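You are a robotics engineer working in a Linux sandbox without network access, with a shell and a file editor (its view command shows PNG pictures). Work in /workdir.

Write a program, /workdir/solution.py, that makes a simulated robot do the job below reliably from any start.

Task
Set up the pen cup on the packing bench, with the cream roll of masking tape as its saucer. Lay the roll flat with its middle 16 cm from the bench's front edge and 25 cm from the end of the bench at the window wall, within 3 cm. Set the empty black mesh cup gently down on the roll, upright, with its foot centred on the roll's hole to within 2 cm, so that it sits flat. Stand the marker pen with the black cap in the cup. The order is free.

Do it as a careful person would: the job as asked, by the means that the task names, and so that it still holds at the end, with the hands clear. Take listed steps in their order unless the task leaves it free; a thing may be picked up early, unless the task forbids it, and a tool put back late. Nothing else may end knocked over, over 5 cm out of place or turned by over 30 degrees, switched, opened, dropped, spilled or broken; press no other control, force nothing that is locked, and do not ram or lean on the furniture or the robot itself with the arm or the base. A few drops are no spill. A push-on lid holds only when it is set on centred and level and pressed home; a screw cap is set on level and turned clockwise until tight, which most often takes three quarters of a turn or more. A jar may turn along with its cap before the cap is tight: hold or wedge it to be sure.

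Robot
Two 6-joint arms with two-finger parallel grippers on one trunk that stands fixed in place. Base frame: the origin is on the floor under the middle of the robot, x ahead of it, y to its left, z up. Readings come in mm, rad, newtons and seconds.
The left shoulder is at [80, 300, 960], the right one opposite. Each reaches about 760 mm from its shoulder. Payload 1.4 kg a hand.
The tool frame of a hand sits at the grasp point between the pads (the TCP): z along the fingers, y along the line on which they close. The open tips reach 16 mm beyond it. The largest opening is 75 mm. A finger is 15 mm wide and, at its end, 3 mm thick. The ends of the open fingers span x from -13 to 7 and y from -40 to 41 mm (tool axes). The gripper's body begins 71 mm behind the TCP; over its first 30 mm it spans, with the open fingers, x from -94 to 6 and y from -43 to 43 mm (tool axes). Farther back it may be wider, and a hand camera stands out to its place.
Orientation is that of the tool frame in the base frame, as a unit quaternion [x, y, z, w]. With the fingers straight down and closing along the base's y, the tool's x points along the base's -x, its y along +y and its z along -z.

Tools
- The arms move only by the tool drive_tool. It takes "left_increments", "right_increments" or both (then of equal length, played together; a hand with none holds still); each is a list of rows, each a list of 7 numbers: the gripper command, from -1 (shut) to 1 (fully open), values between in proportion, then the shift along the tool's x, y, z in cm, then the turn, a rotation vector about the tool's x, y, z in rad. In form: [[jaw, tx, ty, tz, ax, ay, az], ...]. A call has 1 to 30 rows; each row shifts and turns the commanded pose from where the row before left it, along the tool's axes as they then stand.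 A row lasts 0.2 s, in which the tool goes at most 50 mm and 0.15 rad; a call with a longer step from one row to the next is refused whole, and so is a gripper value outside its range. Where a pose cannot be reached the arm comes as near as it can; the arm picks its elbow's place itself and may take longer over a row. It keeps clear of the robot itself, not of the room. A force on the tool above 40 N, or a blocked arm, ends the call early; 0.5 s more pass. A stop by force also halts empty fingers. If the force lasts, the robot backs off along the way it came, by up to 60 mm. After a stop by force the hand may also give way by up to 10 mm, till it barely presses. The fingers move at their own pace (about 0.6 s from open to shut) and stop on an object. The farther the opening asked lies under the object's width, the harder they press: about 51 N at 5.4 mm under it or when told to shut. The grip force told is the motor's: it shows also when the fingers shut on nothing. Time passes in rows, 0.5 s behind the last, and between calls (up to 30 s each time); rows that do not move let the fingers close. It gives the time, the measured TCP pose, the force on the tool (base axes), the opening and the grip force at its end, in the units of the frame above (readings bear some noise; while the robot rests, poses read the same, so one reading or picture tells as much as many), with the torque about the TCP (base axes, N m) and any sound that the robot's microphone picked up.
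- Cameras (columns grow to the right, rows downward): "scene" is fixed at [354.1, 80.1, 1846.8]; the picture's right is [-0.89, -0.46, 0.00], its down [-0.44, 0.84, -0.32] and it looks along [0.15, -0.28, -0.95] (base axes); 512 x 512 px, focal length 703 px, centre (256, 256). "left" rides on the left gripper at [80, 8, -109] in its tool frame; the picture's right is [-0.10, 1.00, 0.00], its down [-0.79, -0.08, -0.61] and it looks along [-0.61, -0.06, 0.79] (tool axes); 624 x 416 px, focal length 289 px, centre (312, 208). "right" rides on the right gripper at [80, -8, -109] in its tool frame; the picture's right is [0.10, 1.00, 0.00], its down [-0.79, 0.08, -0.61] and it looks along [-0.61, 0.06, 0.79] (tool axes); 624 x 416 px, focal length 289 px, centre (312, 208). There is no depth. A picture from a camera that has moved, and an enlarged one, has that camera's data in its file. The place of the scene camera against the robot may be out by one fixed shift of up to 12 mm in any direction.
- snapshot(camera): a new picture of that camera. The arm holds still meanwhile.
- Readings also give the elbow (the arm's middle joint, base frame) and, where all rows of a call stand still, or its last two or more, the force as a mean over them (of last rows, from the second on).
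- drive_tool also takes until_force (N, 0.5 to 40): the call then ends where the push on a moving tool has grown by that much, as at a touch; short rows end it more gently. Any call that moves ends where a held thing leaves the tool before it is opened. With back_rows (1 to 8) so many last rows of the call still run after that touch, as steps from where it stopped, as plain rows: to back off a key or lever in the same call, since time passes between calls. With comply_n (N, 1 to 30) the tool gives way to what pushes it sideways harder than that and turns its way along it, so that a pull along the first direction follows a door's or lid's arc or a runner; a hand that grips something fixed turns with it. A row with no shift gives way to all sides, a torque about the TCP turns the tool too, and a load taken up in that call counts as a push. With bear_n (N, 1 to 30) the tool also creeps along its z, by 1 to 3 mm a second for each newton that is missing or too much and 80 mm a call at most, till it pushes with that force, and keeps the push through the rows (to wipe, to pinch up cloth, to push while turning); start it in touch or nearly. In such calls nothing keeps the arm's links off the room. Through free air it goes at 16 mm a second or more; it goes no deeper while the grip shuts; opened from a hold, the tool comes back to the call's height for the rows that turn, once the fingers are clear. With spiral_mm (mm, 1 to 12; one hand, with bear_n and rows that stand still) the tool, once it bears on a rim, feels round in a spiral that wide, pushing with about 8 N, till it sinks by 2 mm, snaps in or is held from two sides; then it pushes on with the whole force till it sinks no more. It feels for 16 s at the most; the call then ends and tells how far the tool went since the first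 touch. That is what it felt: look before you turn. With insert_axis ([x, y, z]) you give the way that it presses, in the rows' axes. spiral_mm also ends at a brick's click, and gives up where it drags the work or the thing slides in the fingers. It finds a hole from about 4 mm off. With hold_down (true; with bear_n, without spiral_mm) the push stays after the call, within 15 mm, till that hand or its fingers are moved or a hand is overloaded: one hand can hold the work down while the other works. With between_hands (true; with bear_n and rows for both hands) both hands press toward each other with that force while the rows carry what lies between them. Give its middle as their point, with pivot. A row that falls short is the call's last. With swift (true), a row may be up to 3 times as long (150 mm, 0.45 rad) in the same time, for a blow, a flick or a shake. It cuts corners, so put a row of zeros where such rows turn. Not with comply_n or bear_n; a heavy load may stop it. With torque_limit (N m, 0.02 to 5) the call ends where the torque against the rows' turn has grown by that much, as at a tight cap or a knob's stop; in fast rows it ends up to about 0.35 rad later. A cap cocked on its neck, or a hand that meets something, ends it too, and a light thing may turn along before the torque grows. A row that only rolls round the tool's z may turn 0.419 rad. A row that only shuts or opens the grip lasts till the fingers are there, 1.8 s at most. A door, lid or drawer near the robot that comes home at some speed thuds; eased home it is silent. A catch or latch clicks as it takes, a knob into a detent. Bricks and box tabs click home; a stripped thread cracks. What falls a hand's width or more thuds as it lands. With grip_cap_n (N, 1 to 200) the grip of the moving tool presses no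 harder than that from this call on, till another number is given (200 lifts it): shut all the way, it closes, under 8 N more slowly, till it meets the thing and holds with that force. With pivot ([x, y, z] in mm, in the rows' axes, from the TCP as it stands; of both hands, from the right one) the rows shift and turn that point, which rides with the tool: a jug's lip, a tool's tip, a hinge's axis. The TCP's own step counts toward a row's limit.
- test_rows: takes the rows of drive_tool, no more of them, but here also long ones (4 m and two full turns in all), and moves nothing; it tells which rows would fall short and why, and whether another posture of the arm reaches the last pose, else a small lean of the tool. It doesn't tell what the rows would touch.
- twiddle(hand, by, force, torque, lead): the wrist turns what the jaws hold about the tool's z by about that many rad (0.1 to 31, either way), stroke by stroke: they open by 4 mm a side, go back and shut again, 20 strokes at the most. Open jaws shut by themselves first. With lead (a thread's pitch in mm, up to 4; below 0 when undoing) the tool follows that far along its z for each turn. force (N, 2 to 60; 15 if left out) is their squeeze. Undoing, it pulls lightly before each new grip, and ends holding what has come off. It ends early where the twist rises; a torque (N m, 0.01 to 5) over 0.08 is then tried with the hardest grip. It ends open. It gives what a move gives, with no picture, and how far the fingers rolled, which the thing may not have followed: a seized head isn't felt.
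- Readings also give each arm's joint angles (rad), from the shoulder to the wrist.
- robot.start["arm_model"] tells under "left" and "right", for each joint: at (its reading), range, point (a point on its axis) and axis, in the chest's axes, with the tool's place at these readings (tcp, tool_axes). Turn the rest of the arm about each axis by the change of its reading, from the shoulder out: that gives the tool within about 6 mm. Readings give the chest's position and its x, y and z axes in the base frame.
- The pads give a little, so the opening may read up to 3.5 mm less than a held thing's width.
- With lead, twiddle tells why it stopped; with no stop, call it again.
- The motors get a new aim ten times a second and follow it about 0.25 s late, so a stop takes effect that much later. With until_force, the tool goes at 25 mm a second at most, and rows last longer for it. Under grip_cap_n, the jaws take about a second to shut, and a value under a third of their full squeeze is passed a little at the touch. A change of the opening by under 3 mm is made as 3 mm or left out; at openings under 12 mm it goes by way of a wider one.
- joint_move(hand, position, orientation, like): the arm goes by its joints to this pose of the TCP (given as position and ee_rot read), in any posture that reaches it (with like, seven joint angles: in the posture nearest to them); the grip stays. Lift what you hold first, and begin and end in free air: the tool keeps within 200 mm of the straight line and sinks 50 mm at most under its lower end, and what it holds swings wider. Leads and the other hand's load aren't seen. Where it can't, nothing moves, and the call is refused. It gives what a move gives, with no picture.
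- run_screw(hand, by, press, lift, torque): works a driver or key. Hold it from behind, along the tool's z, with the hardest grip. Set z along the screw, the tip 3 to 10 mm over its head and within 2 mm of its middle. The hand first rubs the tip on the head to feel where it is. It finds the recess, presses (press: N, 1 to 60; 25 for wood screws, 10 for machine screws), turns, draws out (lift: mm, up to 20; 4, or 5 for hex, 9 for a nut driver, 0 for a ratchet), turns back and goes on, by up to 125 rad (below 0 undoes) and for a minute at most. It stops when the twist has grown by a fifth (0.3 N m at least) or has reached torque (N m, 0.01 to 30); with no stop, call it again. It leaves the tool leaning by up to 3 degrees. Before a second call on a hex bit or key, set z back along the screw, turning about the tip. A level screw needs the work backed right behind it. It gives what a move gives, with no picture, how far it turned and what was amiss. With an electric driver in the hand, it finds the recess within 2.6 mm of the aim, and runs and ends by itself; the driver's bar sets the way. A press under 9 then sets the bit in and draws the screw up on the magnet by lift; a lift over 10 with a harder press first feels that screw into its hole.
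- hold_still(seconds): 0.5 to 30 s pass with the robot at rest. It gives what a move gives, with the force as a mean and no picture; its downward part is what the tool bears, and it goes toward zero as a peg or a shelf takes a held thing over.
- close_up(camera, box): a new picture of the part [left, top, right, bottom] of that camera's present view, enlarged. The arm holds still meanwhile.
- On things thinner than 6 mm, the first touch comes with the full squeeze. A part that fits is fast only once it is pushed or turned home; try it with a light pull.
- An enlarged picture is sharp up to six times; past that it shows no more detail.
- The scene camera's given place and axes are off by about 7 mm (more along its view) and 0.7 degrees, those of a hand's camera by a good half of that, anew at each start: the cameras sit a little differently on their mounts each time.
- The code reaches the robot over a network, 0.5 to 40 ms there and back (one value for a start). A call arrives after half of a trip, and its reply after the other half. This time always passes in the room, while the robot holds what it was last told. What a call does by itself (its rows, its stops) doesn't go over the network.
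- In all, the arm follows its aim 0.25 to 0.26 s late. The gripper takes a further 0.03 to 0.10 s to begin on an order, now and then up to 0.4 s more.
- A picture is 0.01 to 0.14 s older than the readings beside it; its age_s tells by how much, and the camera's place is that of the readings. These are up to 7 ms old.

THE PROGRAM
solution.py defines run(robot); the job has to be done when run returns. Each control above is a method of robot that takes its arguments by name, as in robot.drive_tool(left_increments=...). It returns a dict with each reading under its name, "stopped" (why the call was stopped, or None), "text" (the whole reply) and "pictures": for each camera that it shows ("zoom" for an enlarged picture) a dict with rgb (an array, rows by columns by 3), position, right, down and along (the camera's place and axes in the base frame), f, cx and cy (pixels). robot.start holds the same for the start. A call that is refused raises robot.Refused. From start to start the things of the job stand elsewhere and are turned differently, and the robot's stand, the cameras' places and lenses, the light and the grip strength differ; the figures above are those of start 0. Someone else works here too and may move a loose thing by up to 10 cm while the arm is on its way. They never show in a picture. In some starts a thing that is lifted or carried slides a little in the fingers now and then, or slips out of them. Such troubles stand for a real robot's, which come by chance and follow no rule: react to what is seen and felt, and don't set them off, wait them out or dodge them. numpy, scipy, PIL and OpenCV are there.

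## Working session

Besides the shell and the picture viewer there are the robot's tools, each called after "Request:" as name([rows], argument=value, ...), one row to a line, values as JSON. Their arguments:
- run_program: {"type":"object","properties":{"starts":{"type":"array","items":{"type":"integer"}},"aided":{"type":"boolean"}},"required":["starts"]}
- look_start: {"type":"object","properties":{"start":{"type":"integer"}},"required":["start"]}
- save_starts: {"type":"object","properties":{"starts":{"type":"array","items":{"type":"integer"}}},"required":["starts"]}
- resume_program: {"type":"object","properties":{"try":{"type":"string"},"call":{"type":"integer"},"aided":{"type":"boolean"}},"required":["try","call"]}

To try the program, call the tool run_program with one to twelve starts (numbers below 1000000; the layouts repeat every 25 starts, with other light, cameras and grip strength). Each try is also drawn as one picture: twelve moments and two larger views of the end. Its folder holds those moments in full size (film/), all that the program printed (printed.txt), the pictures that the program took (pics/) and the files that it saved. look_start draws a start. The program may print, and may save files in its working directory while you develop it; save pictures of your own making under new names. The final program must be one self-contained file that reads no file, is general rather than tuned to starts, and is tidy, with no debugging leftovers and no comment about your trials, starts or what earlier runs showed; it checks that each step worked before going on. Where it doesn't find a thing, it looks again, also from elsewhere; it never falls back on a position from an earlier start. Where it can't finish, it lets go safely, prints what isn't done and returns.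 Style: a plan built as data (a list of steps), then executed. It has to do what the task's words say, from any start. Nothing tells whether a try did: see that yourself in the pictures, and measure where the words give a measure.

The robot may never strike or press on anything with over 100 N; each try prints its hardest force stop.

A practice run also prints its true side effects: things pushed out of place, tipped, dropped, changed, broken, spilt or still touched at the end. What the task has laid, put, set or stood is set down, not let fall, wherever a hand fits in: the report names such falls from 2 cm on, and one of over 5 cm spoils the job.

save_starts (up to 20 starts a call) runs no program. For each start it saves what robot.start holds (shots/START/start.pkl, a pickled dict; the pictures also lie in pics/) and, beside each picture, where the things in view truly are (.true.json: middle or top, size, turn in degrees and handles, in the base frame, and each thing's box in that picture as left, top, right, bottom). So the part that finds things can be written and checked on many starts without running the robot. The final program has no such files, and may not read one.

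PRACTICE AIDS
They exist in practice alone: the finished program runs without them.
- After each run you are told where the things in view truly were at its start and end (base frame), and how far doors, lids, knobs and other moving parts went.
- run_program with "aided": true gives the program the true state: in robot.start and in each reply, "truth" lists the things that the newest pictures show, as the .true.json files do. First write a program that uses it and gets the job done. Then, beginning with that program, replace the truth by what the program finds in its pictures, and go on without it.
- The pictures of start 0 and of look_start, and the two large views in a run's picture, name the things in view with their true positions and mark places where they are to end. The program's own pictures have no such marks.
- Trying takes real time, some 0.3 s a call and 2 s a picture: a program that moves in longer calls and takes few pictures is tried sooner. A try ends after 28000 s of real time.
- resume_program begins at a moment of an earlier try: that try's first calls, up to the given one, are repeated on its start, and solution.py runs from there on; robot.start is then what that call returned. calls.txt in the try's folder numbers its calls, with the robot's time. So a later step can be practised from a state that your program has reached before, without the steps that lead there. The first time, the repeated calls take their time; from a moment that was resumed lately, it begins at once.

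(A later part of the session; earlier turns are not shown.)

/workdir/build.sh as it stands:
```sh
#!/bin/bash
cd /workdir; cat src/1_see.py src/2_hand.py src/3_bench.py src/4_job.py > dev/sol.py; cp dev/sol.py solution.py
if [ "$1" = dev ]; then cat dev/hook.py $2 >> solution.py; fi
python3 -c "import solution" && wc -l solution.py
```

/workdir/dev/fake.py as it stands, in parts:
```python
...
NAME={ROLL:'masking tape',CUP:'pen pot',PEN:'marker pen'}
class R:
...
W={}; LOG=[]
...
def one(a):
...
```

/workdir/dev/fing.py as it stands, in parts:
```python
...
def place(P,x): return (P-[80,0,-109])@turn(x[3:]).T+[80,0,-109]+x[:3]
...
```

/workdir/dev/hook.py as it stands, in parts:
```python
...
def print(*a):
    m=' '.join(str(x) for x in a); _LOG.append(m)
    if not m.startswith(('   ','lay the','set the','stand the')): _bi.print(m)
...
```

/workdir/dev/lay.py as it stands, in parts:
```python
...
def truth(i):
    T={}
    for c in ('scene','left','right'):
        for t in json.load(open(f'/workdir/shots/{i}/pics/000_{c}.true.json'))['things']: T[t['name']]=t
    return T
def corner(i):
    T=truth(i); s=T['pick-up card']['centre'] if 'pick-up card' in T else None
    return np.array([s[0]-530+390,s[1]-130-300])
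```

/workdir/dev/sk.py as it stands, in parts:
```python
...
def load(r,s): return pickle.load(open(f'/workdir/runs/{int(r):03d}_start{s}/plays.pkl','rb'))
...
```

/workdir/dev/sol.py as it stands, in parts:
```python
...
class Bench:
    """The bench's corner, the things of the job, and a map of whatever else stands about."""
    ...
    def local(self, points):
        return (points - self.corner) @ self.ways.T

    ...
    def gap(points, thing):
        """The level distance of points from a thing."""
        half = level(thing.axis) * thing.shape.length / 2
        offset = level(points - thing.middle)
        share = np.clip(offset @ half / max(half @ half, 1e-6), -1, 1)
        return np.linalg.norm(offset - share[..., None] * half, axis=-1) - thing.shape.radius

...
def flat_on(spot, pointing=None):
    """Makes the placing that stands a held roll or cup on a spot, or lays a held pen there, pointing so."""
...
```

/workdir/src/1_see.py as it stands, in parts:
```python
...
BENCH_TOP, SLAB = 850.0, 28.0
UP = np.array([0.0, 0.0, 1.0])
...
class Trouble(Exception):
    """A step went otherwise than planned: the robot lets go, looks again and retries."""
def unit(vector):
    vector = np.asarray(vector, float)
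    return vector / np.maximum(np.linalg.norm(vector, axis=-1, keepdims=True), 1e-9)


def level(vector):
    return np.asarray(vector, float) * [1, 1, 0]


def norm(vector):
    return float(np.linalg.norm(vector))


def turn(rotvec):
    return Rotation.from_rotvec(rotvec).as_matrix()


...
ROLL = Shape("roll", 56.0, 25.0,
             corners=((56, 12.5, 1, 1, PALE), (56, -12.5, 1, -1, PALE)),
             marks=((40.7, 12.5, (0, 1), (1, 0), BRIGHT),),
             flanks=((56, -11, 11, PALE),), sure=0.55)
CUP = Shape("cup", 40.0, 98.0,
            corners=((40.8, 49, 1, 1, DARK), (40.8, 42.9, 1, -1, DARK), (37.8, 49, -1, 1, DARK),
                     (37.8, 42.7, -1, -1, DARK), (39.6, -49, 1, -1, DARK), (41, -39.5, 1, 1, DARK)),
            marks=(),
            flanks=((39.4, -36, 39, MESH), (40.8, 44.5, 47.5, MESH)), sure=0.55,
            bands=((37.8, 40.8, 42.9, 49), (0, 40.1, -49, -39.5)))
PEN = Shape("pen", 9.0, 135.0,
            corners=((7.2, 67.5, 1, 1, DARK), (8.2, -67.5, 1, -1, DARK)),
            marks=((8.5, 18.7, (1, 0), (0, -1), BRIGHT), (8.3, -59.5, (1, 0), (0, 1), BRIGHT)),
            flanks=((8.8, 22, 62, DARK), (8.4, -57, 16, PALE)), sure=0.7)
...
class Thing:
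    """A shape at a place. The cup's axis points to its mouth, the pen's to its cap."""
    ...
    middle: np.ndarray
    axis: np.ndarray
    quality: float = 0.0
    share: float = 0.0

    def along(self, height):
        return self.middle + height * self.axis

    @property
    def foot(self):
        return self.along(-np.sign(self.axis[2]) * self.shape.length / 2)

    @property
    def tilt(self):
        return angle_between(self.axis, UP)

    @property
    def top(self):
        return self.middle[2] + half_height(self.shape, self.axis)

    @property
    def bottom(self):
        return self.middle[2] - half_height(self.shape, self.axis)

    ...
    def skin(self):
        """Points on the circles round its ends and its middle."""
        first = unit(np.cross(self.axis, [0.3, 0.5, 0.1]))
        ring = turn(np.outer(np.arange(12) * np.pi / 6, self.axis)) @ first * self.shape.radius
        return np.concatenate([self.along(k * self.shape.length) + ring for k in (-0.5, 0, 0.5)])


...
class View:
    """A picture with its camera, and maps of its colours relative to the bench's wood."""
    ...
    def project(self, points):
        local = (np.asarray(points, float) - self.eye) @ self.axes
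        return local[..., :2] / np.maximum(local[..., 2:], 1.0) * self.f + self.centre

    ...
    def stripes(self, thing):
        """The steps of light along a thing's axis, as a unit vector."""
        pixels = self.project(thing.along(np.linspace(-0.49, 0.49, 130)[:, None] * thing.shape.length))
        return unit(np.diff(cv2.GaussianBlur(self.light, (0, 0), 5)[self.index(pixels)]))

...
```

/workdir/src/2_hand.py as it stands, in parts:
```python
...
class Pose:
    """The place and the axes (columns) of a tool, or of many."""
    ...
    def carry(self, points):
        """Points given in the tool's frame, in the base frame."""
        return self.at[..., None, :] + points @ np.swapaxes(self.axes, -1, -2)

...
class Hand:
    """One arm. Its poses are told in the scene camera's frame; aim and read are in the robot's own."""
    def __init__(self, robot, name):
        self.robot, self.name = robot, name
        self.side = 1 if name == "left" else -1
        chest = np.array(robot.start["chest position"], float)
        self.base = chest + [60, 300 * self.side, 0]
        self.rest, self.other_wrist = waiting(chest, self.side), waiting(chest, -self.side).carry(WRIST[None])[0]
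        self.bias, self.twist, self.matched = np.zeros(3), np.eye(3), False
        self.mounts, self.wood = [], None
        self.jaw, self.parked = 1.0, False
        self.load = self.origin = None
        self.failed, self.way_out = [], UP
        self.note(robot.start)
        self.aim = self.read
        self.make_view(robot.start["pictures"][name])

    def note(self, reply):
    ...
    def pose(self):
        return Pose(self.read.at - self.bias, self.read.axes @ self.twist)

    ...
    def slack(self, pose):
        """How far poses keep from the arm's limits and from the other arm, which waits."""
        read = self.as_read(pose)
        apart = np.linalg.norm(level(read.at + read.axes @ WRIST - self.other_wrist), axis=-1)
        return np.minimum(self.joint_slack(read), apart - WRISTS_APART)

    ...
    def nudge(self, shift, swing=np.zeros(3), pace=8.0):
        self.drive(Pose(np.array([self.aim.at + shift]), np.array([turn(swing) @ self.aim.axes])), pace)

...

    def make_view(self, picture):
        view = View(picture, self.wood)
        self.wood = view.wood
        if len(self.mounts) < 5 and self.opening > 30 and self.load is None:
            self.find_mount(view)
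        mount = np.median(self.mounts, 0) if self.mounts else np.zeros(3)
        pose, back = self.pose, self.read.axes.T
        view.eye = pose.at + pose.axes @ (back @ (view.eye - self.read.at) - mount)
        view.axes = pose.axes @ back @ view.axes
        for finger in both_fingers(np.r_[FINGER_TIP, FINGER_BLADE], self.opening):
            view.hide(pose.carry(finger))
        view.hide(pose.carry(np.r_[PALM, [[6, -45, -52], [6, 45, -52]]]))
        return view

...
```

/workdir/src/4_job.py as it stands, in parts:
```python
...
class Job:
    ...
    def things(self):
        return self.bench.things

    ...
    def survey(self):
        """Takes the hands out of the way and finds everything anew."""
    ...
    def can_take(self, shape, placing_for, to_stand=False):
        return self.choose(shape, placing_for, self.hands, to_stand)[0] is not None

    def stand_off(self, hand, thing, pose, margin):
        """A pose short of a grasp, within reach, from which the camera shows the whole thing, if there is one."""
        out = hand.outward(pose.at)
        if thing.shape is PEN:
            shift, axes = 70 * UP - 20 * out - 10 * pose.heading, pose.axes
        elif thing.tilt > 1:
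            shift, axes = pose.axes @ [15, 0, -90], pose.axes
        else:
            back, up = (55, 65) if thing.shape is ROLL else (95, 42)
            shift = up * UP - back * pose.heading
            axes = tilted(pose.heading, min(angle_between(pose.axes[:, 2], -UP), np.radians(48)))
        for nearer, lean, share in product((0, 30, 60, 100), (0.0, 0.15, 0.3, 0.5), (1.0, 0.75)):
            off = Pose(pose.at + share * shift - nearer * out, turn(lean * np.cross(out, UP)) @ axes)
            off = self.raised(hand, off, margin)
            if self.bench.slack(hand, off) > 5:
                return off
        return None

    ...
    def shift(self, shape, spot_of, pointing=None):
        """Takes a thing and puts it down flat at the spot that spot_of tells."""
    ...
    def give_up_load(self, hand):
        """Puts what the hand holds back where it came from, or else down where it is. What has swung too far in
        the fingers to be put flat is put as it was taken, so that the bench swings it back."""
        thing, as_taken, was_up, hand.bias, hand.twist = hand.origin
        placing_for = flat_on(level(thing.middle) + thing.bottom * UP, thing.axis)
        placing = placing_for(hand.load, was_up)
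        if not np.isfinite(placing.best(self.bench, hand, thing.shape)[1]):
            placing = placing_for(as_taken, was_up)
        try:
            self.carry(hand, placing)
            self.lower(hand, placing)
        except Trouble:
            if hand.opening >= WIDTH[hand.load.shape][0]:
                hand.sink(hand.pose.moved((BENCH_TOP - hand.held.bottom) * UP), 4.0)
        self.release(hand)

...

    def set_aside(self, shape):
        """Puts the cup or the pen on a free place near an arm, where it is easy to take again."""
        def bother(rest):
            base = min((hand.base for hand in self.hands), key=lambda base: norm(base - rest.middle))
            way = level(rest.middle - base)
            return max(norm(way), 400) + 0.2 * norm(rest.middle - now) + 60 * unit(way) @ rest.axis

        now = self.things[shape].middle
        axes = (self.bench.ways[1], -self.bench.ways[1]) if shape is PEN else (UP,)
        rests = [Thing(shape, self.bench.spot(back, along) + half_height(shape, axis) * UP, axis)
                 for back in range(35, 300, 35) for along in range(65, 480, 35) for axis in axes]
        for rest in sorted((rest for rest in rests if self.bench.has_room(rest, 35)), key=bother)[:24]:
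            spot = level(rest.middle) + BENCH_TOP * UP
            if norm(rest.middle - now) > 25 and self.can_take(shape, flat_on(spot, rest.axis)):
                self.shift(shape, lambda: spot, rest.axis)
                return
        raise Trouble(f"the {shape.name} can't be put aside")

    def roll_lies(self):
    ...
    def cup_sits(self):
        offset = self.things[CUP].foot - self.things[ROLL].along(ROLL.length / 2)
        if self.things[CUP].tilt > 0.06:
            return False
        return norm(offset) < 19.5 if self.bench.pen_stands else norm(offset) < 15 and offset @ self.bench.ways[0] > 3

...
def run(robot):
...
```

```bash
cd /workdir; cat dev/fake.py; cat dev/flie.py
```

```text
"""offline planner test: perfect readings, perception replaced by truth"""
import sys,pickle,io,contextlib,time; sys.path.insert(0,'/workdir/dev')
import sol,lay,numpy as np
from sol import *
from multiprocessing import Pool
np.set_printoptions(precision=1,suppress=True,linewidth=200)
NAME={ROLL:'masking tape',CUP:'pen pot',PEN:'marker pen'}
class R:
    class Refused(Exception): pass
    def __init__(s,i): s.start=pickle.load(open(f'/workdir/shots/{i}/start.pkl','rb'))
    def snapshot(s,camera): return s.start
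W={}; LOG=[]
def play(s,rows):
    s.aim=rows[-1]
    s.read=s.aim; s.parked=False; LOG.append(len(rows))
    if s.jaw>-0.99: s.opening=(s.jaw+1)*37.5
    elif s.load is None: s.opening={ROLL:18,CUP:5,PEN:16}[W['target']]
Hand.play=play
def sink(s,pose,near=0):
    s.nudge(pose.at-s.pose.at+5*UP*(near>5)); return 0.0
Hand.sink=sink
Hand.find_mount=lambda s,v:None
def survey(s):
    for h in s.hands: s.park(h)
    if s.bench is None:
        v=View(s.robot.start['pictures']['scene'])
        s.bench=Bench(*find_corner(v)); off=W['off']=s.bench.corner-np.r_[W['corner'],850]
        for h in s.hands: h.read=h.aim=h.read; h.bias=-off+W['rng'].normal(size=3)*4; h.twist=turn(W['rng'].normal(size=3)*0.025)
        for sh,t in W['orig'].items(): s.things[sh]=Thing(sh,t.middle+off,t.axis)
        for h in s.hands:
            k=h.read; h.read=W['start'][h.name]; h.hide_from(v); h.read=k
        s.bench.map_clutter(v)
        for sh,t in W['th'].items(): s.things[sh]=Thing(sh,t.middle+off,t.axis)
    s.bench.pen_stands=abs(s.things[PEN].axis[2])>0.7
    for sh in (ROLL,CUP,PEN): s.settle(s.things[sh])
Job.survey=survey
Job.recheck=lambda s,sh:set(sh)
def home_in(s,hand,shape,*a):
    W['target']=shape; hand.matched=True; return True
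Job.home_in=home_in
Job.sight=lambda s,v,sh,sp:s.things[sh]
Hand.look=lambda s:None
Hand.match=lambda s,a,b,p:setattr(s,'matched',True)
Job.check_load=lambda s,h:None
_ch=Job.choose
def choose(s,shape,*a):
    r=_ch(s,shape,*a); W['ch'][shape.name]=r[0] and (r[0].name[0],round(np.degrees(r[1].tilt)),round(np.degrees(r[1].turn)),r[1].side); return r
Job.choose=choose
def one(a):
    i,seed=a; rng=np.random.default_rng(seed*100+i); W.clear(); LOG.clear(); T=lay.truth(i); c=np.array(lay.corner(i),float)[:2]
    th={}
    for sh,n in NAME.items():
        y=np.radians(T[n]['yaw']); th[sh]=Thing(sh,np.array(T[n]['centre']),np.array([np.cos(y),np.sin(y),0]) if sh is PEN else UP)
    W['orig']=dict(th); mv=''
    if seed:
        sh=[ROLL,CUP,PEN][seed%3]
        for _ in range(1000):
            d=unit(level(rng.normal(size=3)))*rng.uniform(55,100); t=Thing(sh,th[sh].middle+d,turn(UP*rng.uniform(-.3,.3))@th[sh].axis)
            sk=t.skin()
            if (sk[:,:2]-c).min()>5 and all(Bench.gap(sk,o).min()>5 for k,o in th.items() if k is not sh) and norm(t.middle[:2]-c-[300,450])>100 and norm(t.middle[:2]-c-[460,120])>110 and (sk[:,1]-c[1]).max()<470: break
        th[sh]=t; mv=f"{sh.name}->{t.middle[:2]-c}"
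    r=R(i); W.update(th=th,corner=c,rng=rng,ch={})
    W['start']={n:Pose(np.array(r.start[n+'_position']),Rotation.from_quat(r.start[n+'_ee_rot']).as_matrix()) for n in ('left','right')}
    o=io.StringIO(); t0=time.time()
    with contextlib.redirect_stdout(o):
        try: run(r)
        except Exception:
            import traceback; print(traceback.format_exc())
    L=o.getvalue().strip().split('\n')
    return i,seed,mv,L,dict(W['ch']),sum(LOG),time.time()-t0
if __name__=='__main__':
    seeds=range(int(sys.argv[1]),int(sys.argv[2]),3 if "-3" in sys.argv else 1); sys.argv=[a for a in sys.argv if a!="-3"]; ii=[int(x) for x in sys.argv[3:]] or range(25)
    bad=0
    with Pool(2) as p:
        for i,seed,mv,L,ch,rows,dt in p.imap(one,[(i,s) for s in seeds for i in ii]):
            bad+=L[-1]!='all done'
            tr=[l for l in L if not l.startswith(('lay the','set the','stand the','not done','all done'))]
            if tr or L[-1]!="all done" or len(L)>5 or ch["pen"][3]<0: print('BAD' if L[-1]!='all done' else 'ok ',i,seed,mv,list(ch.values())[-1],len(L),[(l[:44],tr.count(l)) for l in dict.fromkeys(tr)][:3],flush=True)
    print('bad',bad)
"""flie.py N: offline planner with the cup lying on its side, roll at its place"""
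import sys; sys.path.insert(0,'/workdir/dev')
from fake import *
import fake,collections
def lie(seed):
    i=seed%25; rng=np.random.default_rng(seed); W.clear(); LOG.clear(); T=lay.truth(i); c=np.array(lay.corner(i),float)[:2]
    th={}
    for sh,n in NAME.items():
        y=np.radians(T[n]['yaw']); th[sh]=Thing(sh,np.array(T[n]['centre']),np.array([np.cos(y),np.sin(y),0]) if sh is PEN else UP)
    W['orig']=dict(th)
    g=np.r_[c+[160,250],862.5]; th[ROLL]=Thing(ROLL,g,UP)
    for _ in range(1000):
        p=level(g+rng.uniform(0,1)*(th[CUP].middle-g))+np.r_[rng.normal(size=2)*60,890]; y=rng.uniform(0,2*np.pi)
        t=Thing(CUP,p,np.array([np.cos(y),np.sin(y),0])); sk=t.skin()
        if (p[:2]-c).min()>30 and all(Bench.gap(sk,o).min()>0 for k,o in th.items() if k is not CUP) and norm(p[:2]-c-[300,450])>100 and norm(p[:2]-c-[460,120])>120 and (sk[:,1]-c[1]).max()<470: break
    th[CUP]=t
    r=R(i); W.update(th=th,corner=c,rng=rng,ch={})
    W['start']={n:Pose(np.array(r.start[n+'_position']),Rotation.from_quat(r.start[n+'_ee_rot']).as_matrix()) for n in ('left','right')}
    o=io.StringIO()
    with contextlib.redirect_stdout(o):
        try: run(r)
        except Exception:
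            import traceback; print(traceback.format_exc())
    L=o.getvalue().strip().split('\n'); w=level(p-[60,-300,0])
    return seed,p[:2]-c,norm(w),(np.degrees(y-np.arctan2(w[1],w[0]))+180)%360-180,L,W['ch'].get('cup')
if __name__=='__main__':
    ss=range(int(sys.argv[1])) if len(sys.argv)==2 else [int(x) for x in sys.argv[2:]]
    with Pool(2) as p: res=p.map(lie,ss,1)
    for seed,loc,d,yaw,L,ch in sorted(res,key=lambda r:r[3]):
        tr=[l for l in L if not l.startswith(('lay the','set the','stand the','not done','all done'))]
        print('BAD' if L[-1]!='all done' else 'ok ',seed,loc.round(),'D%.0f yaw%.0f'%(d,yaw),ch,len(L),[(l[-24:],tr.count(l)) for l in dict.fromkeys(tr)][:2])
    print('ok',sum(r[4][-1]=='all done' for r in res),len(res))
```

```bash
cd /workdir && cp -r src src_037 && python3 - <<'E'
import sys; sys.path.insert(0,'dev'); from ed import *
sub(H,'''        self.make_view(robot.start["pictures"][name])
''','''        self.first_look = self.pose, self.make_view(robot.start["pictures"][name])
''')
sub(H,'''    def make_view(self, picture):
''','''    def framing(self, pose, points):
        """By how many pixels its camera would have all these points within the picture, from a pose."""
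        first, view = self.first_look
        pixels = view.project(first.carry((points - pose.at) @ pose.axes))
        return min(pixels.min(), ([view.width, view.height] - pixels).min())

    def make_view(self, picture):
''')
s=open('dev/fake.py').read()
s=s.replace("Hand.look=lambda s:None","class FV:\n    def stripes(s,t): return np.ones(1)\nHand.look=lambda s:FV()").replace("Job.check_load=lambda s,h:None","Job.check_load=lambda s,h:FV()")
open('dev/fake.py','w').write(s)
E
./build.sh >/dev/null; cat > dev/ffr.py <<'E'
"""framing margins of the stand-offs in the offline planner"""
import sys; sys.path.insert(0,'/workdir/dev')
from fake import *
import fake
_g=Job.go_to_see
def g(s,hand,thing,grasp,margin):
    p=s.stand_off(hand,thing,grasp.pose(thing),margin)
    if p is not None: W.setdefault('fr',[]).append((thing.shape.name,round(hand.framing(p,thing.skin())),round(np.degrees(grasp.tilt))))
    return _g(s,hand,thing,grasp,margin)
Job.go_to_see=g
def f(a):
    r=one(a); return r[3][-1],W.get('fr',[])
if __name__=='__main__':
    with Pool(2) as p: res=p.map(f,[(i,s) for s in range(int(sys.argv[1])) for i in range(25)],1)
    print('bad',sum(r[0]!='all done' for r in res))
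    for n in ('roll','cup','pen'):
        v=sorted((m,t) for r in res for k,m,t in r[1] if k==n); print(n,len(v),v[:14],'median',v[len(v)//2])
E
time python3 dev/ffr.py 3
```

```text
bad 0
roll 75 [(56, 30), (56, 30), (56, 30), (57, 30), (57, 30), (57, 30), (58, 30), (58, 30), (58, 30), (58, 30), (58, 30), (58, 30), (58, 30), (58, 30)] median (59, 30)
cup 78 [(-35, 72), (-35, 78), (-29, 70), (-25, 80), (2, 60), (2, 68), (2, 68), (3, 58), (3, 60), (3, 62), (3, 66), (4, 56), (4, 56), (4, 60)] median (17, 64)
pen 90 [(-111, -14), (-86, 2), (-76, -6), (-75, -2), (-74, -6), (-73, -2), (-71, -2), (-71, 6), (-71, 6), (-68, 10), (-66, -6), (-66, 10), (-66, 10), (-66, 10)] median (-53, 10)
real	1m27.128s
user	2m49.905s
sys	0m0.597s
```

```bash
cd /workdir && sed -i 's/hand.framing(p,thing.skin())/hand.framing(p,thing.middle[None])/' dev/ffr.py && time python3 dev/ffr.py 3
```

```text
bad 0
roll 75 [(134, 30), (134, 30), (134, 30), (134, 30), (134, 30), (134, 30), (134, 30), (134, 30), (134, 30), (134, 30), (134, 30), (134, 30), (135, 30), (135, 30)] median (136, 30)
cup 78 [(71, 72), (71, 78), (74, 70), (78, 80), (97, 68), (97, 68), (98, 60), (98, 62), (98, 66), (99, 58), (99, 60), (99, 62), (99, 62), (99, 62)] median (108, 62)
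pen 90 [(65, -14), (69, 2), (78, -40), (78, -2), (78, -2), (78, 6), (78, 6), (78, 10), (78, 10), (78, 10), (78, 10), (79, 10), (79, 10), (80, -6)] median (89, 10)
real	1m27.930s
user	2m51.115s
sys	0m0.652s
```

```bash
cd /workdir && cat > dev/fpen.py <<'E'
"""fpen.py N: offline planner with roll and cup set up and the pen fallen near them"""
import sys; sys.path.insert(0,'/workdir/dev')
from fake import *
import fake
_g=Job.go_to_see
def g(s,hand,thing,grasp,margin):
    p=s.stand_off(hand,thing,grasp.pose(thing),margin)
    if p is not None: W.setdefault('fr',[]).append(round(hand.framing(p,thing.middle[None])))
    return _g(s,hand,thing,grasp,margin)
Job.go_to_see=g
def case(seed):
    i=seed%25; rng=np.random.default_rng(seed); W.clear(); LOG.clear(); T=lay.truth(i); c=np.array(lay.corner(i),float)[:2]
    th={}
    for sh,n in NAME.items():
        y=np.radians(T[n]['yaw']); th[sh]=Thing(sh,np.array(T[n]['centre']),np.array([np.cos(y),np.sin(y),0]) if sh is PEN else UP)
    W['orig']=dict(th)
    g=np.r_[c+[160,250],862.5]; th[ROLL]=Thing(ROLL,g,UP); th[CUP]=Thing(CUP,g+[8,0,61.5],UP)
    for _ in range(1000):
        p=level(g)+np.r_[rng.normal(size=2)*70+[-20,20],859]; y=rng.uniform(0,2*np.pi)
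        t=Thing(PEN,p,np.array([np.cos(y),np.sin(y),0])); sk=t.along(np.linspace(-67,67,12)[:,None])
        if (p[:2]-c).min()>20 and Bench.gap(sk,th[ROLL]).min()>9: break
    th[PEN]=t
    r=R(i); W.update(th=th,corner=c,rng=rng,ch={})
    W['start']={n:Pose(np.array(r.start[n+'_position']),Rotation.from_quat(r.start[n+'_ee_rot']).as_matrix()) for n in ('left','right')}
    o=io.StringIO()
    with contextlib.redirect_stdout(o):
        try: run(r)
        except Exception:
            import traceback; print(traceback.format_exc())
    L=o.getvalue().strip().split('\n')
    return seed,(p-g)[:2],np.degrees(y),L,W.get('fr',[])
if __name__=='__main__':
    ss=range(int(sys.argv[1])) if len(sys.argv)==2 else [int(x) for x in sys.argv[2:]]
    with Pool(2) as p: res=p.map(case,ss,1)
    for seed,loc,yaw,L,fr in res:
        tr=[l for l in L if not l.startswith(('lay the','set the','stand the','not done','all done'))]
        if L[-1]!='all done' or tr or min(fr)<60: print('BAD' if L[-1]!='all done' else 'ok ',seed,loc.round(),'yaw%.0f'%yaw,fr,len(L),[(l[-28:],tr.count(l)) for l in dict.fromkeys(tr)][:2])
    print('ok',sum(r[3][-1]=='all done' for r in res),len(res))
E
time python3 dev/fpen.py 60
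```

```text
ok  0 [71. 86.] yaw196 [56, 81] 3 []
BAD 25 [116.   4.] yaw330 [] 15 [("the pen can't be put aside", 7)]
ok  26 [ 89. 113.] yaw197 [53, 92] 3 []
BAD 44 [81. 27.] yaw146 [] 15 [("the pen can't be put aside", 7)]
ok  52 [ 72. -94.] yaw354 [39, 101] 3 []
ok  53 [ 72. 109.] yaw359 [51, 99] 3 []
ok 58 60
real	0m28.035s
user	0m54.889s
sys	0m0.342s
```

```bash
cd /workdir && python3 - <<'E'
import sys; sys.path.insert(0,'dev'); from ed import *
sub(J,'''        """A pose short of a grasp, within reach, from which the camera shows the whole thing, if there is one."""''','''        """A pose short of a grasp, within reach, from which the camera shows the thing well, if there is one."""''')
sub(J,'''product((0, 30, 60, 100), (0.0, 0.15, 0.3, 0.5), (1.0, 0.75)):''','''product((0, 30, 60, 100, 140), (0.0, 0.15, 0.3, 0.5, -0.25), (1.0, 0.75)):''')
sub(J,'''            if self.bench.slack(hand, off) > 5:
''','''            if self.bench.slack(hand, off) > 5 and hand.framing(off, thing.middle) > 62:
''')
sub(H,'''    def framing(self, pose, points):
        """By how many pixels its camera would have all these points within the picture, from a pose."""
        first, view = self.first_look
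        pixels = view.project(first.carry((points - pose.at) @ pose.axes))
        return min(pixels.min(), ([view.width, view.height] - pixels).min())
''','''    def framing(self, pose, point):
        """How many pixels within its camera's picture a point would lie, from a pose."""
        first, view = self.first_look
        pixel = view.project(first.at + first.axes @ pose.axes.T @ (point - pose.at))
        return min(*pixel, *([view.width, view.height] - pixel))
''')
E
sed -i 's/thing.middle\[None\]/thing.middle/' dev/ffr.py dev/fpen.py; ./build.sh; time python3 dev/fpen.py 120; python3 dev/flie.py 40 | tail -1; time python3 dev/fake.py 0 7 | tail -12 | cut -c1-200
```

```text
1542 solution.py
BAD 25 [116.   4.] yaw330 [] 15 [("the pen can't be put aside", 7)]
BAD 44 [81. 27.] yaw146 [] 15 [("the pen can't be put aside", 7)]
BAD 65 [167. 107.] yaw214 [] 15 [("the pen can't be put aside", 7)]
BAD 68 [111.  80.] yaw242 [] 15 [("the pen can't be put aside", 7)]
BAD 82 [101.  92.] yaw78 [] 15 [("the pen can't be put aside", 7)]
BAD 87 [ 89. -27.] yaw68 [] 15 [("the pen can't be put aside", 7)]
BAD 106 [175.  54.] yaw50 [] 15 [("the pen can't be put aside", 7)]
BAD 108 [185.  24.] yaw42 [] 15 [("the pen can't be put aside", 7)]
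BAD 113 [154.  55.] yaw16 [] 15 [("the pen can't be put aside", 7)]
ok 111 120
ok 27 40
ok  10 0  ('r', 2, 12, -1) 4 []
ok  10 1 cup->[335.3 132.9] ('r', 2, 16, -1) 4 []
ok  10 3 roll->[158.   83.5] ('r', 2, 12, -1) 4 []
BAD 7 4 cup->[396.3 242.8] None 17 [('no hand can take the cup where it is', 7)]
ok  10 4 cup->[193.9  77.6] ('r', 2, 12, -1) 4 []
ok  21 4 cup->[354.9 152.7] ('l', 2, -8, 1) 6 [('there is no clear way for the right hand', 1)]
ok  1 5 pen->[ 74.7 364.5] ('r', -2, 8, -1) 4 []
ok  10 6 roll->[144.3  73.5] ('r', 6, 12, -1) 4 []
bad 1
real	1m16.778s
user	2m26.868s
sys	0m0.944s

real	3m15.199s
user	6m24.857s
sys	0m1.276s
```

```bash
cd /workdir; python3 - <<'E'
import sys; sys.path.insert(0,'dev'); from ed import *
sub(J,'''    def set_aside(self, shape):
        """Puts the cup or the pen on a free place near an arm, where it is easy to take again."""
''','''    def free_place(self, shape):
        """The cup or the pen on a free place near an arm, where it can be put and is easy to take again; or None."""
''')
sub(J,'''            spot = level(rest.middle) + BENCH_TOP * UP
            if norm(rest.middle - now) > 25 and self.can_take(shape, flat_on(spot, rest.axis)):
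                self.shift(shape, lambda: spot, rest.axis)
                return
        raise Trouble(f"the {shape.name} can't be put aside")
''','''            if norm(rest.middle - now) > 25 and self.can_take(shape, flat_on(rest.stand, rest.axis)):
                return rest
        return None

    def set_aside(self, shape):
        """Puts the cup or the pen on a free place. The cup has to give way first to a pen that lies behind it."""
        rest = self.free_place(shape)
        if rest is None and shape is PEN and self.cup_sits():
            self.set_aside(CUP)
            self.survey()
            rest = self.free_place(PEN)
        if rest is None:
            raise Trouble(f"the {shape.name} can't be put aside")
        self.shift(shape, lambda: rest.stand, rest.axis)
''')
sub(J,'''flat_on(level(thing.middle) + thing.bottom * UP, thing.axis)''','''flat_on(thing.stand, thing.axis)''')
sub(S,'''    @property
    def sure(self):
''','''    @property
    def stand(self):
        """The point under its middle on what bears it."""
        return level(self.middle) + self.bottom * UP

    @property
    def sure(self):
''')
E
./build.sh; time python3 dev/fpen.py 0 25 44 65 68 82 87 106 108 113
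```

```text
1556 solution.py
BAD 44 [81. 27.] yaw146 [129, 124, 129, 124, 129, 124, 129, 124, 129, 124, 129, 124, 129, 124] 22 [("the pen can't be put aside", 7)]
BAD 65 [167. 107.] yaw214 [130, 130, 130, 130, 130, 130, 130, 130, 130, 130, 130, 130, 130, 130] 22 [("the pen can't be put aside", 7)]
BAD 106 [175.  54.] yaw50 [128, 128, 128, 128, 128, 128, 128, 128, 128, 128, 128, 128, 128, 128] 22 [("the pen can't be put aside", 7)]
BAD 108 [185.  24.] yaw42 [128, 128, 128, 128, 128, 128, 128, 128, 128, 128, 128, 128, 128, 128] 22 [("the pen can't be put aside", 7)]
BAD 113 [154.  55.] yaw16 [129, 129, 129, 129, 129, 129, 129, 129, 129, 129, 129, 129, 129, 129] 22 [("the pen can't be put aside", 7)]
ok 4 9
real	1m45.871s
user	2m59.776s
sys	0m0.140s
```

```bash
cd /workdir && python3 - <<'E'
import sys; sys.path.insert(0,'dev'); from ed import *
sub(J,'''    def set_aside(self, shape):
        """Puts the cup or the pen on a free place. The cup has to give way first to a pen that lies behind it."""
        rest = self.free_place(shape)
        if rest is None and shape is PEN and self.cup_sits():
''','''    def pen_is_free_without_cup(self):
        cup = self.things.pop(CUP)
        rest = self.free_place(PEN)
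        self.things[CUP] = cup
        return rest is not None

    def set_aside(self, shape):
        """Puts the cup or the pen on a free place. The cup has to give way first to a pen that lies behind it."""
        rest = self.free_place(shape)
        if rest is None and shape is PEN and self.pen_is_free_without_cup():
''')
E
./build.sh; time python3 dev/fpen.py 0 25 44 65 68 82 87 106 108 113; cat dev/hook.py | head -80; cat dev/res.py; cat dev/tip.py
```

```text
1562 solution.py
BAD 44 [81. 27.] yaw146 [] 15 [("the pen can't be put aside", 7)]
BAD 65 [167. 107.] yaw214 [] 15 [("the pen can't be put aside", 7)]
BAD 106 [175.  54.] yaw50 [] 15 [("the pen can't be put aside", 7)]
BAD 108 [185.  24.] yaw42 [] 15 [("the pen can't be put aside", 7)]
BAD 113 [154.  55.] yaw16 [] 15 [("the pen can't be put aside", 7)]
ok 4 9


# ======== development hook ========
import pickle as _pk, time as _tm, traceback as _tb
import builtins as _bi
_LOG=[]
def print(*a):
    m=' '.join(str(x) for x in a); _LOG.append(m)
    if not m.startswith(('   ','lay the','set the','stand the')): _bi.print(m)
np.set_printoptions(precision=1,suppress=True,linewidth=220)
_T={}; _LOOKS=[]; _S={'t':0,'n':0,'npic':0,'job':None}
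_NAME={'roll':'masking tape','cup':'pen pot','pen':'marker pen'}
def _tr():
    return ' '.join(f"{k}{[int(x) for x in _T[n]['centre']]}t{_T[n]['tilt']}" for k,n in _NAME.items() if n in _T)
class _Proxy:
    def __init__(s,r): s._r=r; s.start=r.start; s.Refused=r.Refused; s._up(r.start)
    def _up(s,rep):
        for t in rep.get('truth',[]) or []:
            o=_T.get(t['name']); _T[t['name']]=t; j=_S['job']
            if o and j and t['name'] in _NAME.values() and norm(np.subtract(o['centre'],t['centre']))>8 and not any(h.load and _NAME[h.load.shape.name]==t['name'] for h in j.hands) and _S.get('rel')!=t['name']:
                print(f"   ** TRUE MOVE {t['name']} {o['centre']} yaw {o['yaw']} -> {t['centre']} yaw {t['yaw']} call {_S['n']} tag {_S.get('tag')}")
            if _S.get('rel')==t['name']: _S['rel']=None
        _S['t']=rep.get('t',_S['t'])
    def __getattr__(s,n):
        f=getattr(s._r,n)
        def g(**k):
            rep=f(**k); _S['rep']=rep; s._up(rep); _S['n']+=1
            if rep.get('stopped') or 'sound' in rep.get('text','').lower() or 'short' in rep.get('text',''): print('   !! call',_S['n'],rep.get('stopped'),[l for l in rep['text'].split('\n') if not l.startswith(('left_','right_','chest','t:')) and 'allow a turn' not in l])
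            return rep
        return g
_vi=View.__init__
def _vinit(s,picture,wood=None):
    _vi(s,picture,wood); s._png=cv2.imencode('.png',picture['rgb'])[1]; s._pic={k:v for k,v in picture.items() if k!='rgb'}; s._id=_S['npic']; _S['npic']+=1; s._fits=[]; _S['view']=s
    _LOOKS.append(dict(png=s._png,pic=s._pic,wood=wood,fits=s._fits,truth={k:dict(_T[n]) for k,n in _NAME.items() if n in _T},call=_S['n'],tag=_S.get('tag')))
View.__init__=_vinit
def _rec(v,fit,guess=None):
    v._fits.append(dict(eye=v.eye,axes=v.axes,hidden=cv2.imencode('.png',v.hidden)[1],shape=fit.shape.name,middle=fit.middle,axis=fit.axis,q=fit.quality,share=fit.share,guess=None if guess is None else (guess.middle,guess.axis),tag=_S.get('tag')))
_se=View.search
def _search(s,shape,*a,**k):
    _S['in']=True; f=_se(s,shape,*a,**k); _S['in']=False; _rec(s,f,_S.pop('guess',None))
    print(f"      v{s._id} search {shape.name} {f.middle} {f.axis.round(2).tolist()} q{f.quality:.2f} s{f.share:.2f}"); return f
View.search=_search
_sn=View.search_near
def _near(s,g,*a,**k): _S['guess']=g; return _sn(s,g,*a,**k)
View.search_near=_near
_rf=View.refine
def _refine(s,g,*a,**k):
    f=_rf(s,g,*a,**k)
    if not _S.get('in'): _rec(s,f,g); print(f"      v{s._id} refine {f.shape.name} d{f.middle-g.middle} q{f.quality:.2f} s{f.share:.2f}")
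    return f
View.refine=_refine
def _wrap(cls,name,after):
    f=getattr(cls,name)
    def g(s,*a,**k):
        old=_S.get('tag')
        if cls is Job: _S['tag']=name
        try: r=f(s,*a,**k)
        finally: _S['tag']=old
        m=after(s,r,*a,**k)
        if m: print(f"   [{_S['n']} t{_S['t']:.0f}] {name}: {m}")
        return r
    setattr(cls,name,g)
_deg=lambda R:np.degrees(rotvec_of(R))
def _err(t):
    n=_NAME[t.shape.name]
    return t.middle-_T[n]['centre']-_S.get('off',0) if n in _T else None
def _sv(s,r):
    if _NAME['roll'] in _T: _S['off']=level(s.things[ROLL].middle-_T[_NAME['roll']]['centre'])
    m=f"corner {s.bench.corner[:2]} {np.degrees(np.arctan2(s.bench.ways[0][1],s.bench.ways[0][0])):.1f} dz {s.scene_shift[2]:.1f} "+' '.join(f"{t.shape.name} {s.bench.local(t.middle)} z{t.middle[2]:.0f} t{np.degrees(t.tilt):.0f}" for t in s.things.values())+f" stands {s.bench.pen_stands} TRUE {_tr()}"
    return m
_wrap(Job,'survey',_sv)
_wrap(Hand,'match',lambda s,r,seen,known,pose:f"{s.name} {seen.shape.name} d{seen.middle-known.middle} {np.degrees(angle_between(seen.axis,known.axis)):.1f}deg bias {s.bias} twist {_deg(s.twist)} mounts {len(s.mounts)}")
_wrap(Hand,'sink',lambda s,r,pose,*a:f"miss {s.pose.at-pose.at} {_deg(s.pose.axes@pose.axes.T)} lag {s.read.at-s.aim.at} F {s.bearing}")
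_wrap(Hand,'reach',lambda s,r,pose,*a,**k:f"miss {s.pose.at-pose.at} {_deg(s.pose.axes@pose.axes.T)} lag {s.read.at-s.aim.at}" if norm(s.pose.at-pose.at)>(a[0] if a else 2) else None)
_wrap(Hand,'set_jaw',lambda s,r,o:f"{o:.0f} -> {s.opening}" if o==0 else None)
_wrap(Job,'choose',lambda s,r,*a:None if r[0] is None else f"{r[0].name} tilt {np.degrees(r[1].tilt):.0f} turn {np.degrees(r[1].turn):.0f} side {r[1].side}")
_wrap(Job,'check_load',lambda s,r,h,*a:f"{h.load.middle} {h.load.axis.round(3).tolist()} tilt {np.degrees(h.held.tilt):.1f} err {_err(h.held)} open {h.opening} TRUE {_tr()}")
_ji=Job.__init__
def _jinit(s,r): _ji(s,r); _S['job']=s
Job.__init__=_jinit

_run2=run
def run(robot):
    st=robot.start
    for n in ('left','right'):
        if n not in st['pictures']:
            st['pictures'][n]=robot.snapshot(camera=n)['pictures'][n]
    _bi.print([k for k in st])
    _run2(robot)

_sc=Job.set_cup
def _set_cup(s):
    if _S.get('tipped'): return _sc(s)
    rng=np.random.default_rng(int(abs(s.things[CUP].middle[0]*1000)))
    for _ in range(300):
        y=rng.uniform(0,2*np.pi); a=np.array([np.cos(y),np.sin(y),0])
        spot=s.bench.spot(rng.uniform(90,320),rng.uniform(70,330))+42*UP
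        if not s.bench.has_room(Thing(CUP,spot,a),12): continue
        pf=lambda load,up: Placing(load.middle,load.axis,spot,a,HOVER)
        if s.can_take(CUP,pf): break
    _bi.print('HARNESS lays cup at',s.bench.local(spot).round(),'yaw',round(np.degrees(y)))
    hand,up=s.take(CUP,pf); s.carry(hand,pf(hand.load,up)); s.lower(hand,pf(hand.load,up))
    _S['tipped']=True
    s.things[CUP],hand.load=hand.held,None
    hand.set_jaw(36.); hand.reach(hand.pose.moved(40*a+5*UP),6.,6.); hand.reach(hand.pose.moved(40*UP),6.,6.)
    hand.matched=False; hand.failed=[]
Job.set_cup=_set_cup
real	1m0.258s
user	1m43.610s
sys	0m0.148s
```

```bash
cd /workdir; cat > dev/piv.py <<'E'


_bo=Job.bring_over_cup; _look=Hand.look
def _bring(s,h):
    _S.setdefault('mode',int(abs(s.bench.corner[0]*1000))%3); _S.setdefault('k',0)
    if not _S.get('piv'):
        _S['piv']=True
        p=h.pose; t=h.held; free=unit(level(t.middle-p.at)); ax=np.cross(UP,free); ang=np.radians((42,34,28)[_S['mode']])
        _bi.print('HARNESS pivots the pen on the bench, mode',_S['mode'])
        h.nudge(np.zeros(3),ang*ax,4.0); h.nudge(np.zeros(3),-ang*ax,4.0)
    _S['on']=True
    try: return _bo(s,h)
    finally: _S['on']=False
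def _lk(h):
    if _S.get('on'):
        _S['k']+=1
        if _S['k']==(99,3,4+3)[_S['mode']]:
            R=turn([0,0.3,0]); h.load=Thing(PEN,R@h.load.middle+[6,0,0],R@h.load.axis); _bi.print('HARNESS falsifies the load at look',_S['k'])
    return _look(h)
Job.bring_over_cup=_bring; Hand.look=_lk
_st=View.stripes
def _stripes(v,t):
    r=_st(v,t)
    if 'ref' in _S: print('   stripes %.2f'%(r@_S['ref']))
    _S['ref']=r; return r
View.stripes=_stripes
E
cat > dev/beh.py <<'E'


_sc=Job.set_cup
def _set_cup(s):
    if _S.get('put'): return _sc(s)
    rng=np.random.default_rng(int(abs(s.things[CUP].middle[0]*1000)))
    for _ in range(300):
        y=rng.uniform(0,2*np.pi); a=np.array([np.cos(y),np.sin(y),0])
        spot=s.bench.goal+np.r_[rng.uniform(45,115),rng.uniform(-90,110),0]; t=Thing(PEN,spot+9*UP,a)
        if min(s.bench.gap(t.along(np.linspace(-67,67,12)[:,None]),s.things[o]).min() for o in (ROLL,CUP))<22: continue
        if s.can_take(PEN,flat_on(spot,a)): break
    _bi.print('HARNESS lays pen at',s.bench.local(spot).round(),'yaw',round(np.degrees(y)))
    s.shift(PEN,lambda:spot,a); _S['put']=True
Job.set_cup=_set_cup
E
./build.sh dev dev/piv.py
```

```text
1702 solution.py
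```

Request:
run_program(starts=[55,51,73,53,54,57], aided=true)

```text
start 55: the program ran to its end; ended at 208 s after 182 calls; force stops 0; side effects: none; picture: runs/038_start55/film.png
truly, at the start (base frame, mm): masking tape middle [529.0, -244.0, 862.0], turned -68.0 degrees; pen pot middle [710.0, -66.0, 899.0], turned -152.0 degrees; marker pen middle [420.0, 47.0, 859.0], turned -114.0 degrees; pick-up card middle [530.0, 130.0, 850.0], turned -86.0 degrees; rubber stamp middle [690.0, 150.0, 889.0], turned -82.0 degrees; top drawer middle [611.0, 30.0, 641.0], slid to 0.0 (shut 0.0, open 328.0); parcel scale middle [805.0, 400.0, 1060.0], turned -90.0 degrees
truly, at the end (base frame, mm): masking tape middle [555.0, -49.0, 862.0], turned -48.0 degrees; pen pot middle [561.0, -41.0, 924.0], turned -166.0 degrees; marker pen middle [574.0, -27.0, 945.0], turned -119.0 degrees; pick-up card middle [530.0, 130.0, 850.0], turned -86.0 degrees
truly, parts that move: top drawer slides from 0 (shut) to 328 (open) mm: 0 at the start, 0 to 0 on the way, 0 at the end; ink pad lid turns from 0 (shut) to 170 (open) degrees: 170 at the start, 170 to 170 on the way, 170 at the end; parcel scale tare button slides from 0 (shut) to 2 (open) mm: -0 at the start, -0 to -0 on the way, -0 at the end; second drawer slides from 0 (shut) to 328 (open) mm: 0 at the start, 0 to 0 on the way, 0 at the end
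HARNESS pivots the pen on the bench, mode 0
the left hand was stopped: stopped in row 6 (left hand): the held thing left the tool; the commanded pose is now the measured one
all done
cpu 23.0 calls 182 pics 62

start 51: the program ran to its end; ended at 236 s after 214 calls; force stops 0; side effects: none; picture: runs/038_start51/film.png
truly, at the start (base frame, mm): masking tape middle [393.0, -219.0, 862.0], turned -79.0 degrees; pen pot middle [655.0, -268.0, 899.0], turned -34.0 degrees; marker pen middle [382.0, -38.0, 859.0], turned 95.0 degrees; parcel scale tare button middle [556.0, 290.0, 914.0], slid to -0.0 (shut 0.0, open 2.0); pick-up card middle [480.0, 80.0, 850.0], turned -86.0 degrees; rubber stamp middle [640.0, 100.0, 889.0], turned -82.0 degrees; parcel scale middle [755.0, 350.0, 1060.0], turned -90.0 degrees; top drawer middle [561.0, -20.0, 641.0], slid to 0.0 (shut 0.0, open 328.0)
truly, at the end (base frame, mm): masking tape middle [504.0, -100.0, 862.0], turned -68.0 degrees; pen pot middle [513.0, -101.0, 924.0], turned -13.0 degrees; marker pen middle [533.0, -104.0, 946.0], turned 161.0 degrees; parcel scale tare button middle [556.0, 290.0, 914.0], slid to -0.0 (shut 0.0, open 2.0); pick-up card middle [480.0, 80.0, 850.0], turned -86.0 degrees
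truly, parts that move: parcel scale tare button slides from 0 (shut) to 2 (open) mm: -0 at the start, -0 to -0 on the way, -0 at the end; top drawer slides from 0 (shut) to 328 (open) mm: 0 at the start, 0 to 0 on the way, 0 at the end; ink pad lid turns from 0 (shut) to 170 (open) degrees: 170 at the start, 170 to 170 on the way, 170 at the end; second drawer slides from 0 (shut) to 328 (open) mm: 0 at the start, 0 to 0 on the way, 0 at the end
HARNESS pivots the pen on the bench, mode 1
the right arm can't reach that far
HARNESS falsifies the load at look 3
the pen has slid in the fingers
the pen has slid in the fingers
all done
cpu 26.1 calls 214 pics 66

start 73: the program ran to its end; ended at 209 s after 203 calls; force stops 0; side effects: none; picture: runs/038_start73/film.png
truly, at the start (base frame, mm): masking tape middle [337.0, -169.0, 862.0], turned 180.0 degrees; pen pot middle [620.0, -78.0, 899.0], turned -129.0 degrees; marker pen middle [341.0, 81.0, 859.0], turned -95.0 degrees; parcel scale tare button middle [506.0, 340.0, 914.0], slid to -0.0 (shut 0.0, open 2.0); pick-up card middle [430.0, 130.0, 850.0], turned -86.0 degrees; rubber stamp middle [590.0, 150.0, 889.0], turned -82.0 degrees; parcel scale middle [705.0, 400.0, 1060.0], turned -90.0 degrees; tape dispenser middle [750.0, -180.0, 886.0], turned 0.0 degrees; ink pad middle [754.0, 130.0, 857.0], turned -90.0 degrees
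truly, at the end (base frame, mm): masking tape middle [458.0, -55.0, 862.0], turned -166.0 degrees; pen pot middle [468.0, -56.0, 924.0], turned -134.0 degrees; marker pen middle [487.0, -56.0, 945.0], turned 171.0 degrees; parcel scale tare button middle [506.0, 340.0, 914.0], slid to -0.0 (shut 0.0, open 2.0); pick-up card middle [430.0, 130.0, 850.0], turned -86.0 degrees; rubber stamp middle [590.0, 150.0, 889.0], turned -82.0 degrees; parcel scale middle [705.0, 400.0, 1060.0], turned -90.0 degrees
truly, parts that move: parcel scale tare button slides from 0 (shut) to 2 (open) mm: -0 at the start, -0 to -0 on the way, -0 at the end; top drawer slides from 0 (shut) to 328 (open) mm: 0 at the start, 0 to 0 on the way, 0 at the end; ink pad lid turns from 0 (shut) to 170 (open) degrees: 170 at the start, 170 to 170 on the way, 170 at the end
the roll has been moved by 19 mm
the roll has been moved by 41 mm
HARNESS pivots the pen on the bench, mode 0
the left arm can't reach that far
all done
cpu 27.3 calls 203 pics 67

start 53: the program ran to its end; ended at 178 s after 161 calls; force stops 0; side effects: none; picture: runs/038_start53/film.png
truly, at the start (base frame, mm): masking tape middle [517.0, -199.0, 862.0], turned -42.0 degrees; pen pot middle [705.0, -50.0, 899.0], turned -156.0 degrees; marker pen middle [434.0, 21.0, 859.0], turned 104.0 degrees; pick-up card middle [530.0, 130.0, 850.0], turned -86.0 degrees; rubber stamp middle [690.0, 150.0, 889.0], turned -82.0 degrees; top drawer middle [611.0, 30.0, 641.0], slid to 0.0 (shut 0.0, open 328.0); parcel scale middle [805.0, 400.0, 1060.0], turned -90.0 degrees
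truly, at the end (base frame, mm): masking tape middle [554.0, -49.0, 862.0], turned -31.0 degrees; pen pot middle [560.0, -51.0, 924.0], turned -150.0 degrees; marker pen middle [581.0, -56.0, 947.0], turned 172.0 degrees; parcel scale tare button middle [606.0, 340.0, 914.0], slid to -0.0 (shut 0.0, open 2.0); pick-up card middle [530.0, 130.0, 850.0], turned -86.0 degrees
truly, parts that move: top drawer slides from 0 (shut) to 328 (open) mm: 0 at the start, 0 to 0 on the way, 0 at the end; parcel scale tare button slides from 0 (shut) to 2 (open) mm: -0 at the start, -0 to -0 on the way, -0 at the end; ink pad lid turns from 0 (shut) to 170 (open) degrees: 170 at the start, 170 to 170 on the way, 170 at the end; second drawer slides from 0 (shut) to 328 (open) mm: 0 at the start, 0 to 0 on the way, 0 at the end
the pen has been moved by 99 mm
HARNESS pivots the pen on the bench, mode 2
all done
cpu 18.9 calls 161 pics 53

start 54: the program ran to its end; ended at 163 s after 145 calls; force stops 0; side effects: none; picture: runs/038_start54/film.png
truly, at the start (base frame, mm): masking tape middle [490.0, -133.0, 862.0], turned 3.0 degrees; pen pot middle [679.0, -91.0, 899.0], turned -10.0 degrees; marker pen middle [360.0, -28.0, 859.0], turned -88.0 degrees; parcel scale tare button middle [506.0, 340.0, 914.0], slid to -0.0 (shut 0.0, open 2.0); pick-up card middle [430.0, 130.0, 850.0], turned -86.0 degrees; rubber stamp middle [590.0, 150.0, 889.0], turned -82.0 degrees; parcel scale middle [705.0, 400.0, 1060.0], turned -90.0 degrees; tape dispenser middle [750.0, -180.0, 886.0], turned 0.0 degrees; ink pad middle [754.0, 130.0, 857.0], turned -90.0 degrees
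truly, at the end (base frame, mm): masking tape middle [453.0, -51.0, 862.0], turned 7.0 degrees; pen pot middle [461.0, -54.0, 924.0], turned -1.0 degrees; marker pen middle [478.0, -59.0, 946.0], turned 167.0 degrees; parcel scale tare button middle [506.0, 340.0, 914.0], slid to -0.0 (shut 0.0, open 2.0); pick-up card middle [430.0, 130.0, 850.0], turned -86.0 degrees; rubber stamp middle [590.0, 150.0, 889.0], turned -82.0 degrees; parcel scale middle [705.0, 400.0, 1060.0], turned -90.0 degrees
truly, parts that move: parcel scale tare button slides from 0 (shut) to 2 (open) mm: -0 at the start, -0 to -0 on the way, -0 at the end; ink pad lid turns from 0 (shut) to 170 (open) degrees: 170 at the start, 170 to 170 on the way, 170 at the end
HARNESS pivots the pen on the bench, mode 2
all done
cpu 17.8 calls 145 pics 50

start 57: the program ran to its end; ended at 321 s after 270 calls; force stops 0; side effects: none; picture: runs/038_start57/film.png
truly, at the start (base frame, mm): masking tape middle [527.0, -220.0, 862.0], turned -92.0 degrees; pen pot middle [710.0, -45.0, 899.0], turned -83.0 degrees; marker pen middle [449.0, 10.0, 859.0], turned 71.0 degrees; parcel scale tare button middle [606.0, 340.0, 914.0], slid to -0.0 (shut 0.0, open 2.0); pick-up card middle [530.0, 130.0, 850.0], turned -86.0 degrees; rubber stamp middle [690.0, 150.0, 889.0], turned -82.0 degrees; top drawer middle [611.0, 30.0, 641.0], slid to 0.0 (shut 0.0, open 328.0); parcel scale middle [805.0, 400.0, 1060.0], turned -90.0 degrees
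truly, at the end (base frame, mm): masking tape middle [550.0, -52.0, 862.0], turned -82.0 degrees; pen pot middle [569.0, -49.0, 924.0], turned -65.0 degrees; marker pen middle [594.0, -51.0, 947.0], turned -169.0 degrees; parcel scale tare button middle [606.0, 340.0, 914.0], slid to -0.0 (shut 0.0, open 2.0); pick-up card middle [530.0, 130.0, 850.0], turned -86.0 degrees
truly, parts that move: parcel scale tare button slides from 0 (shut) to 2 (open) mm: -0 at the start, -0 to -0 on the way, -0 at the end; top drawer slides from 0 (shut) to 328 (open) mm: 0 at the start, 0 to 0 on the way, 0 at the end; ink pad lid turns from 0 (shut) to 170 (open) degrees: 170 at the start, 170 to 170 on the way, 170 at the end; second drawer slides from 0 (shut) to 328 (open) mm: 0 at the start, 0 to 0 on the way, 0 at the end
the cup has been moved by 60 mm
HARNESS pivots the pen on the bench, mode 1
HARNESS falsifies the load at look 3
the pen has slid in the fingers
the pen can't be stood up as it is held
the pen has slid in the fingers
all done
cpu 32.6 calls 270 pics 83
```

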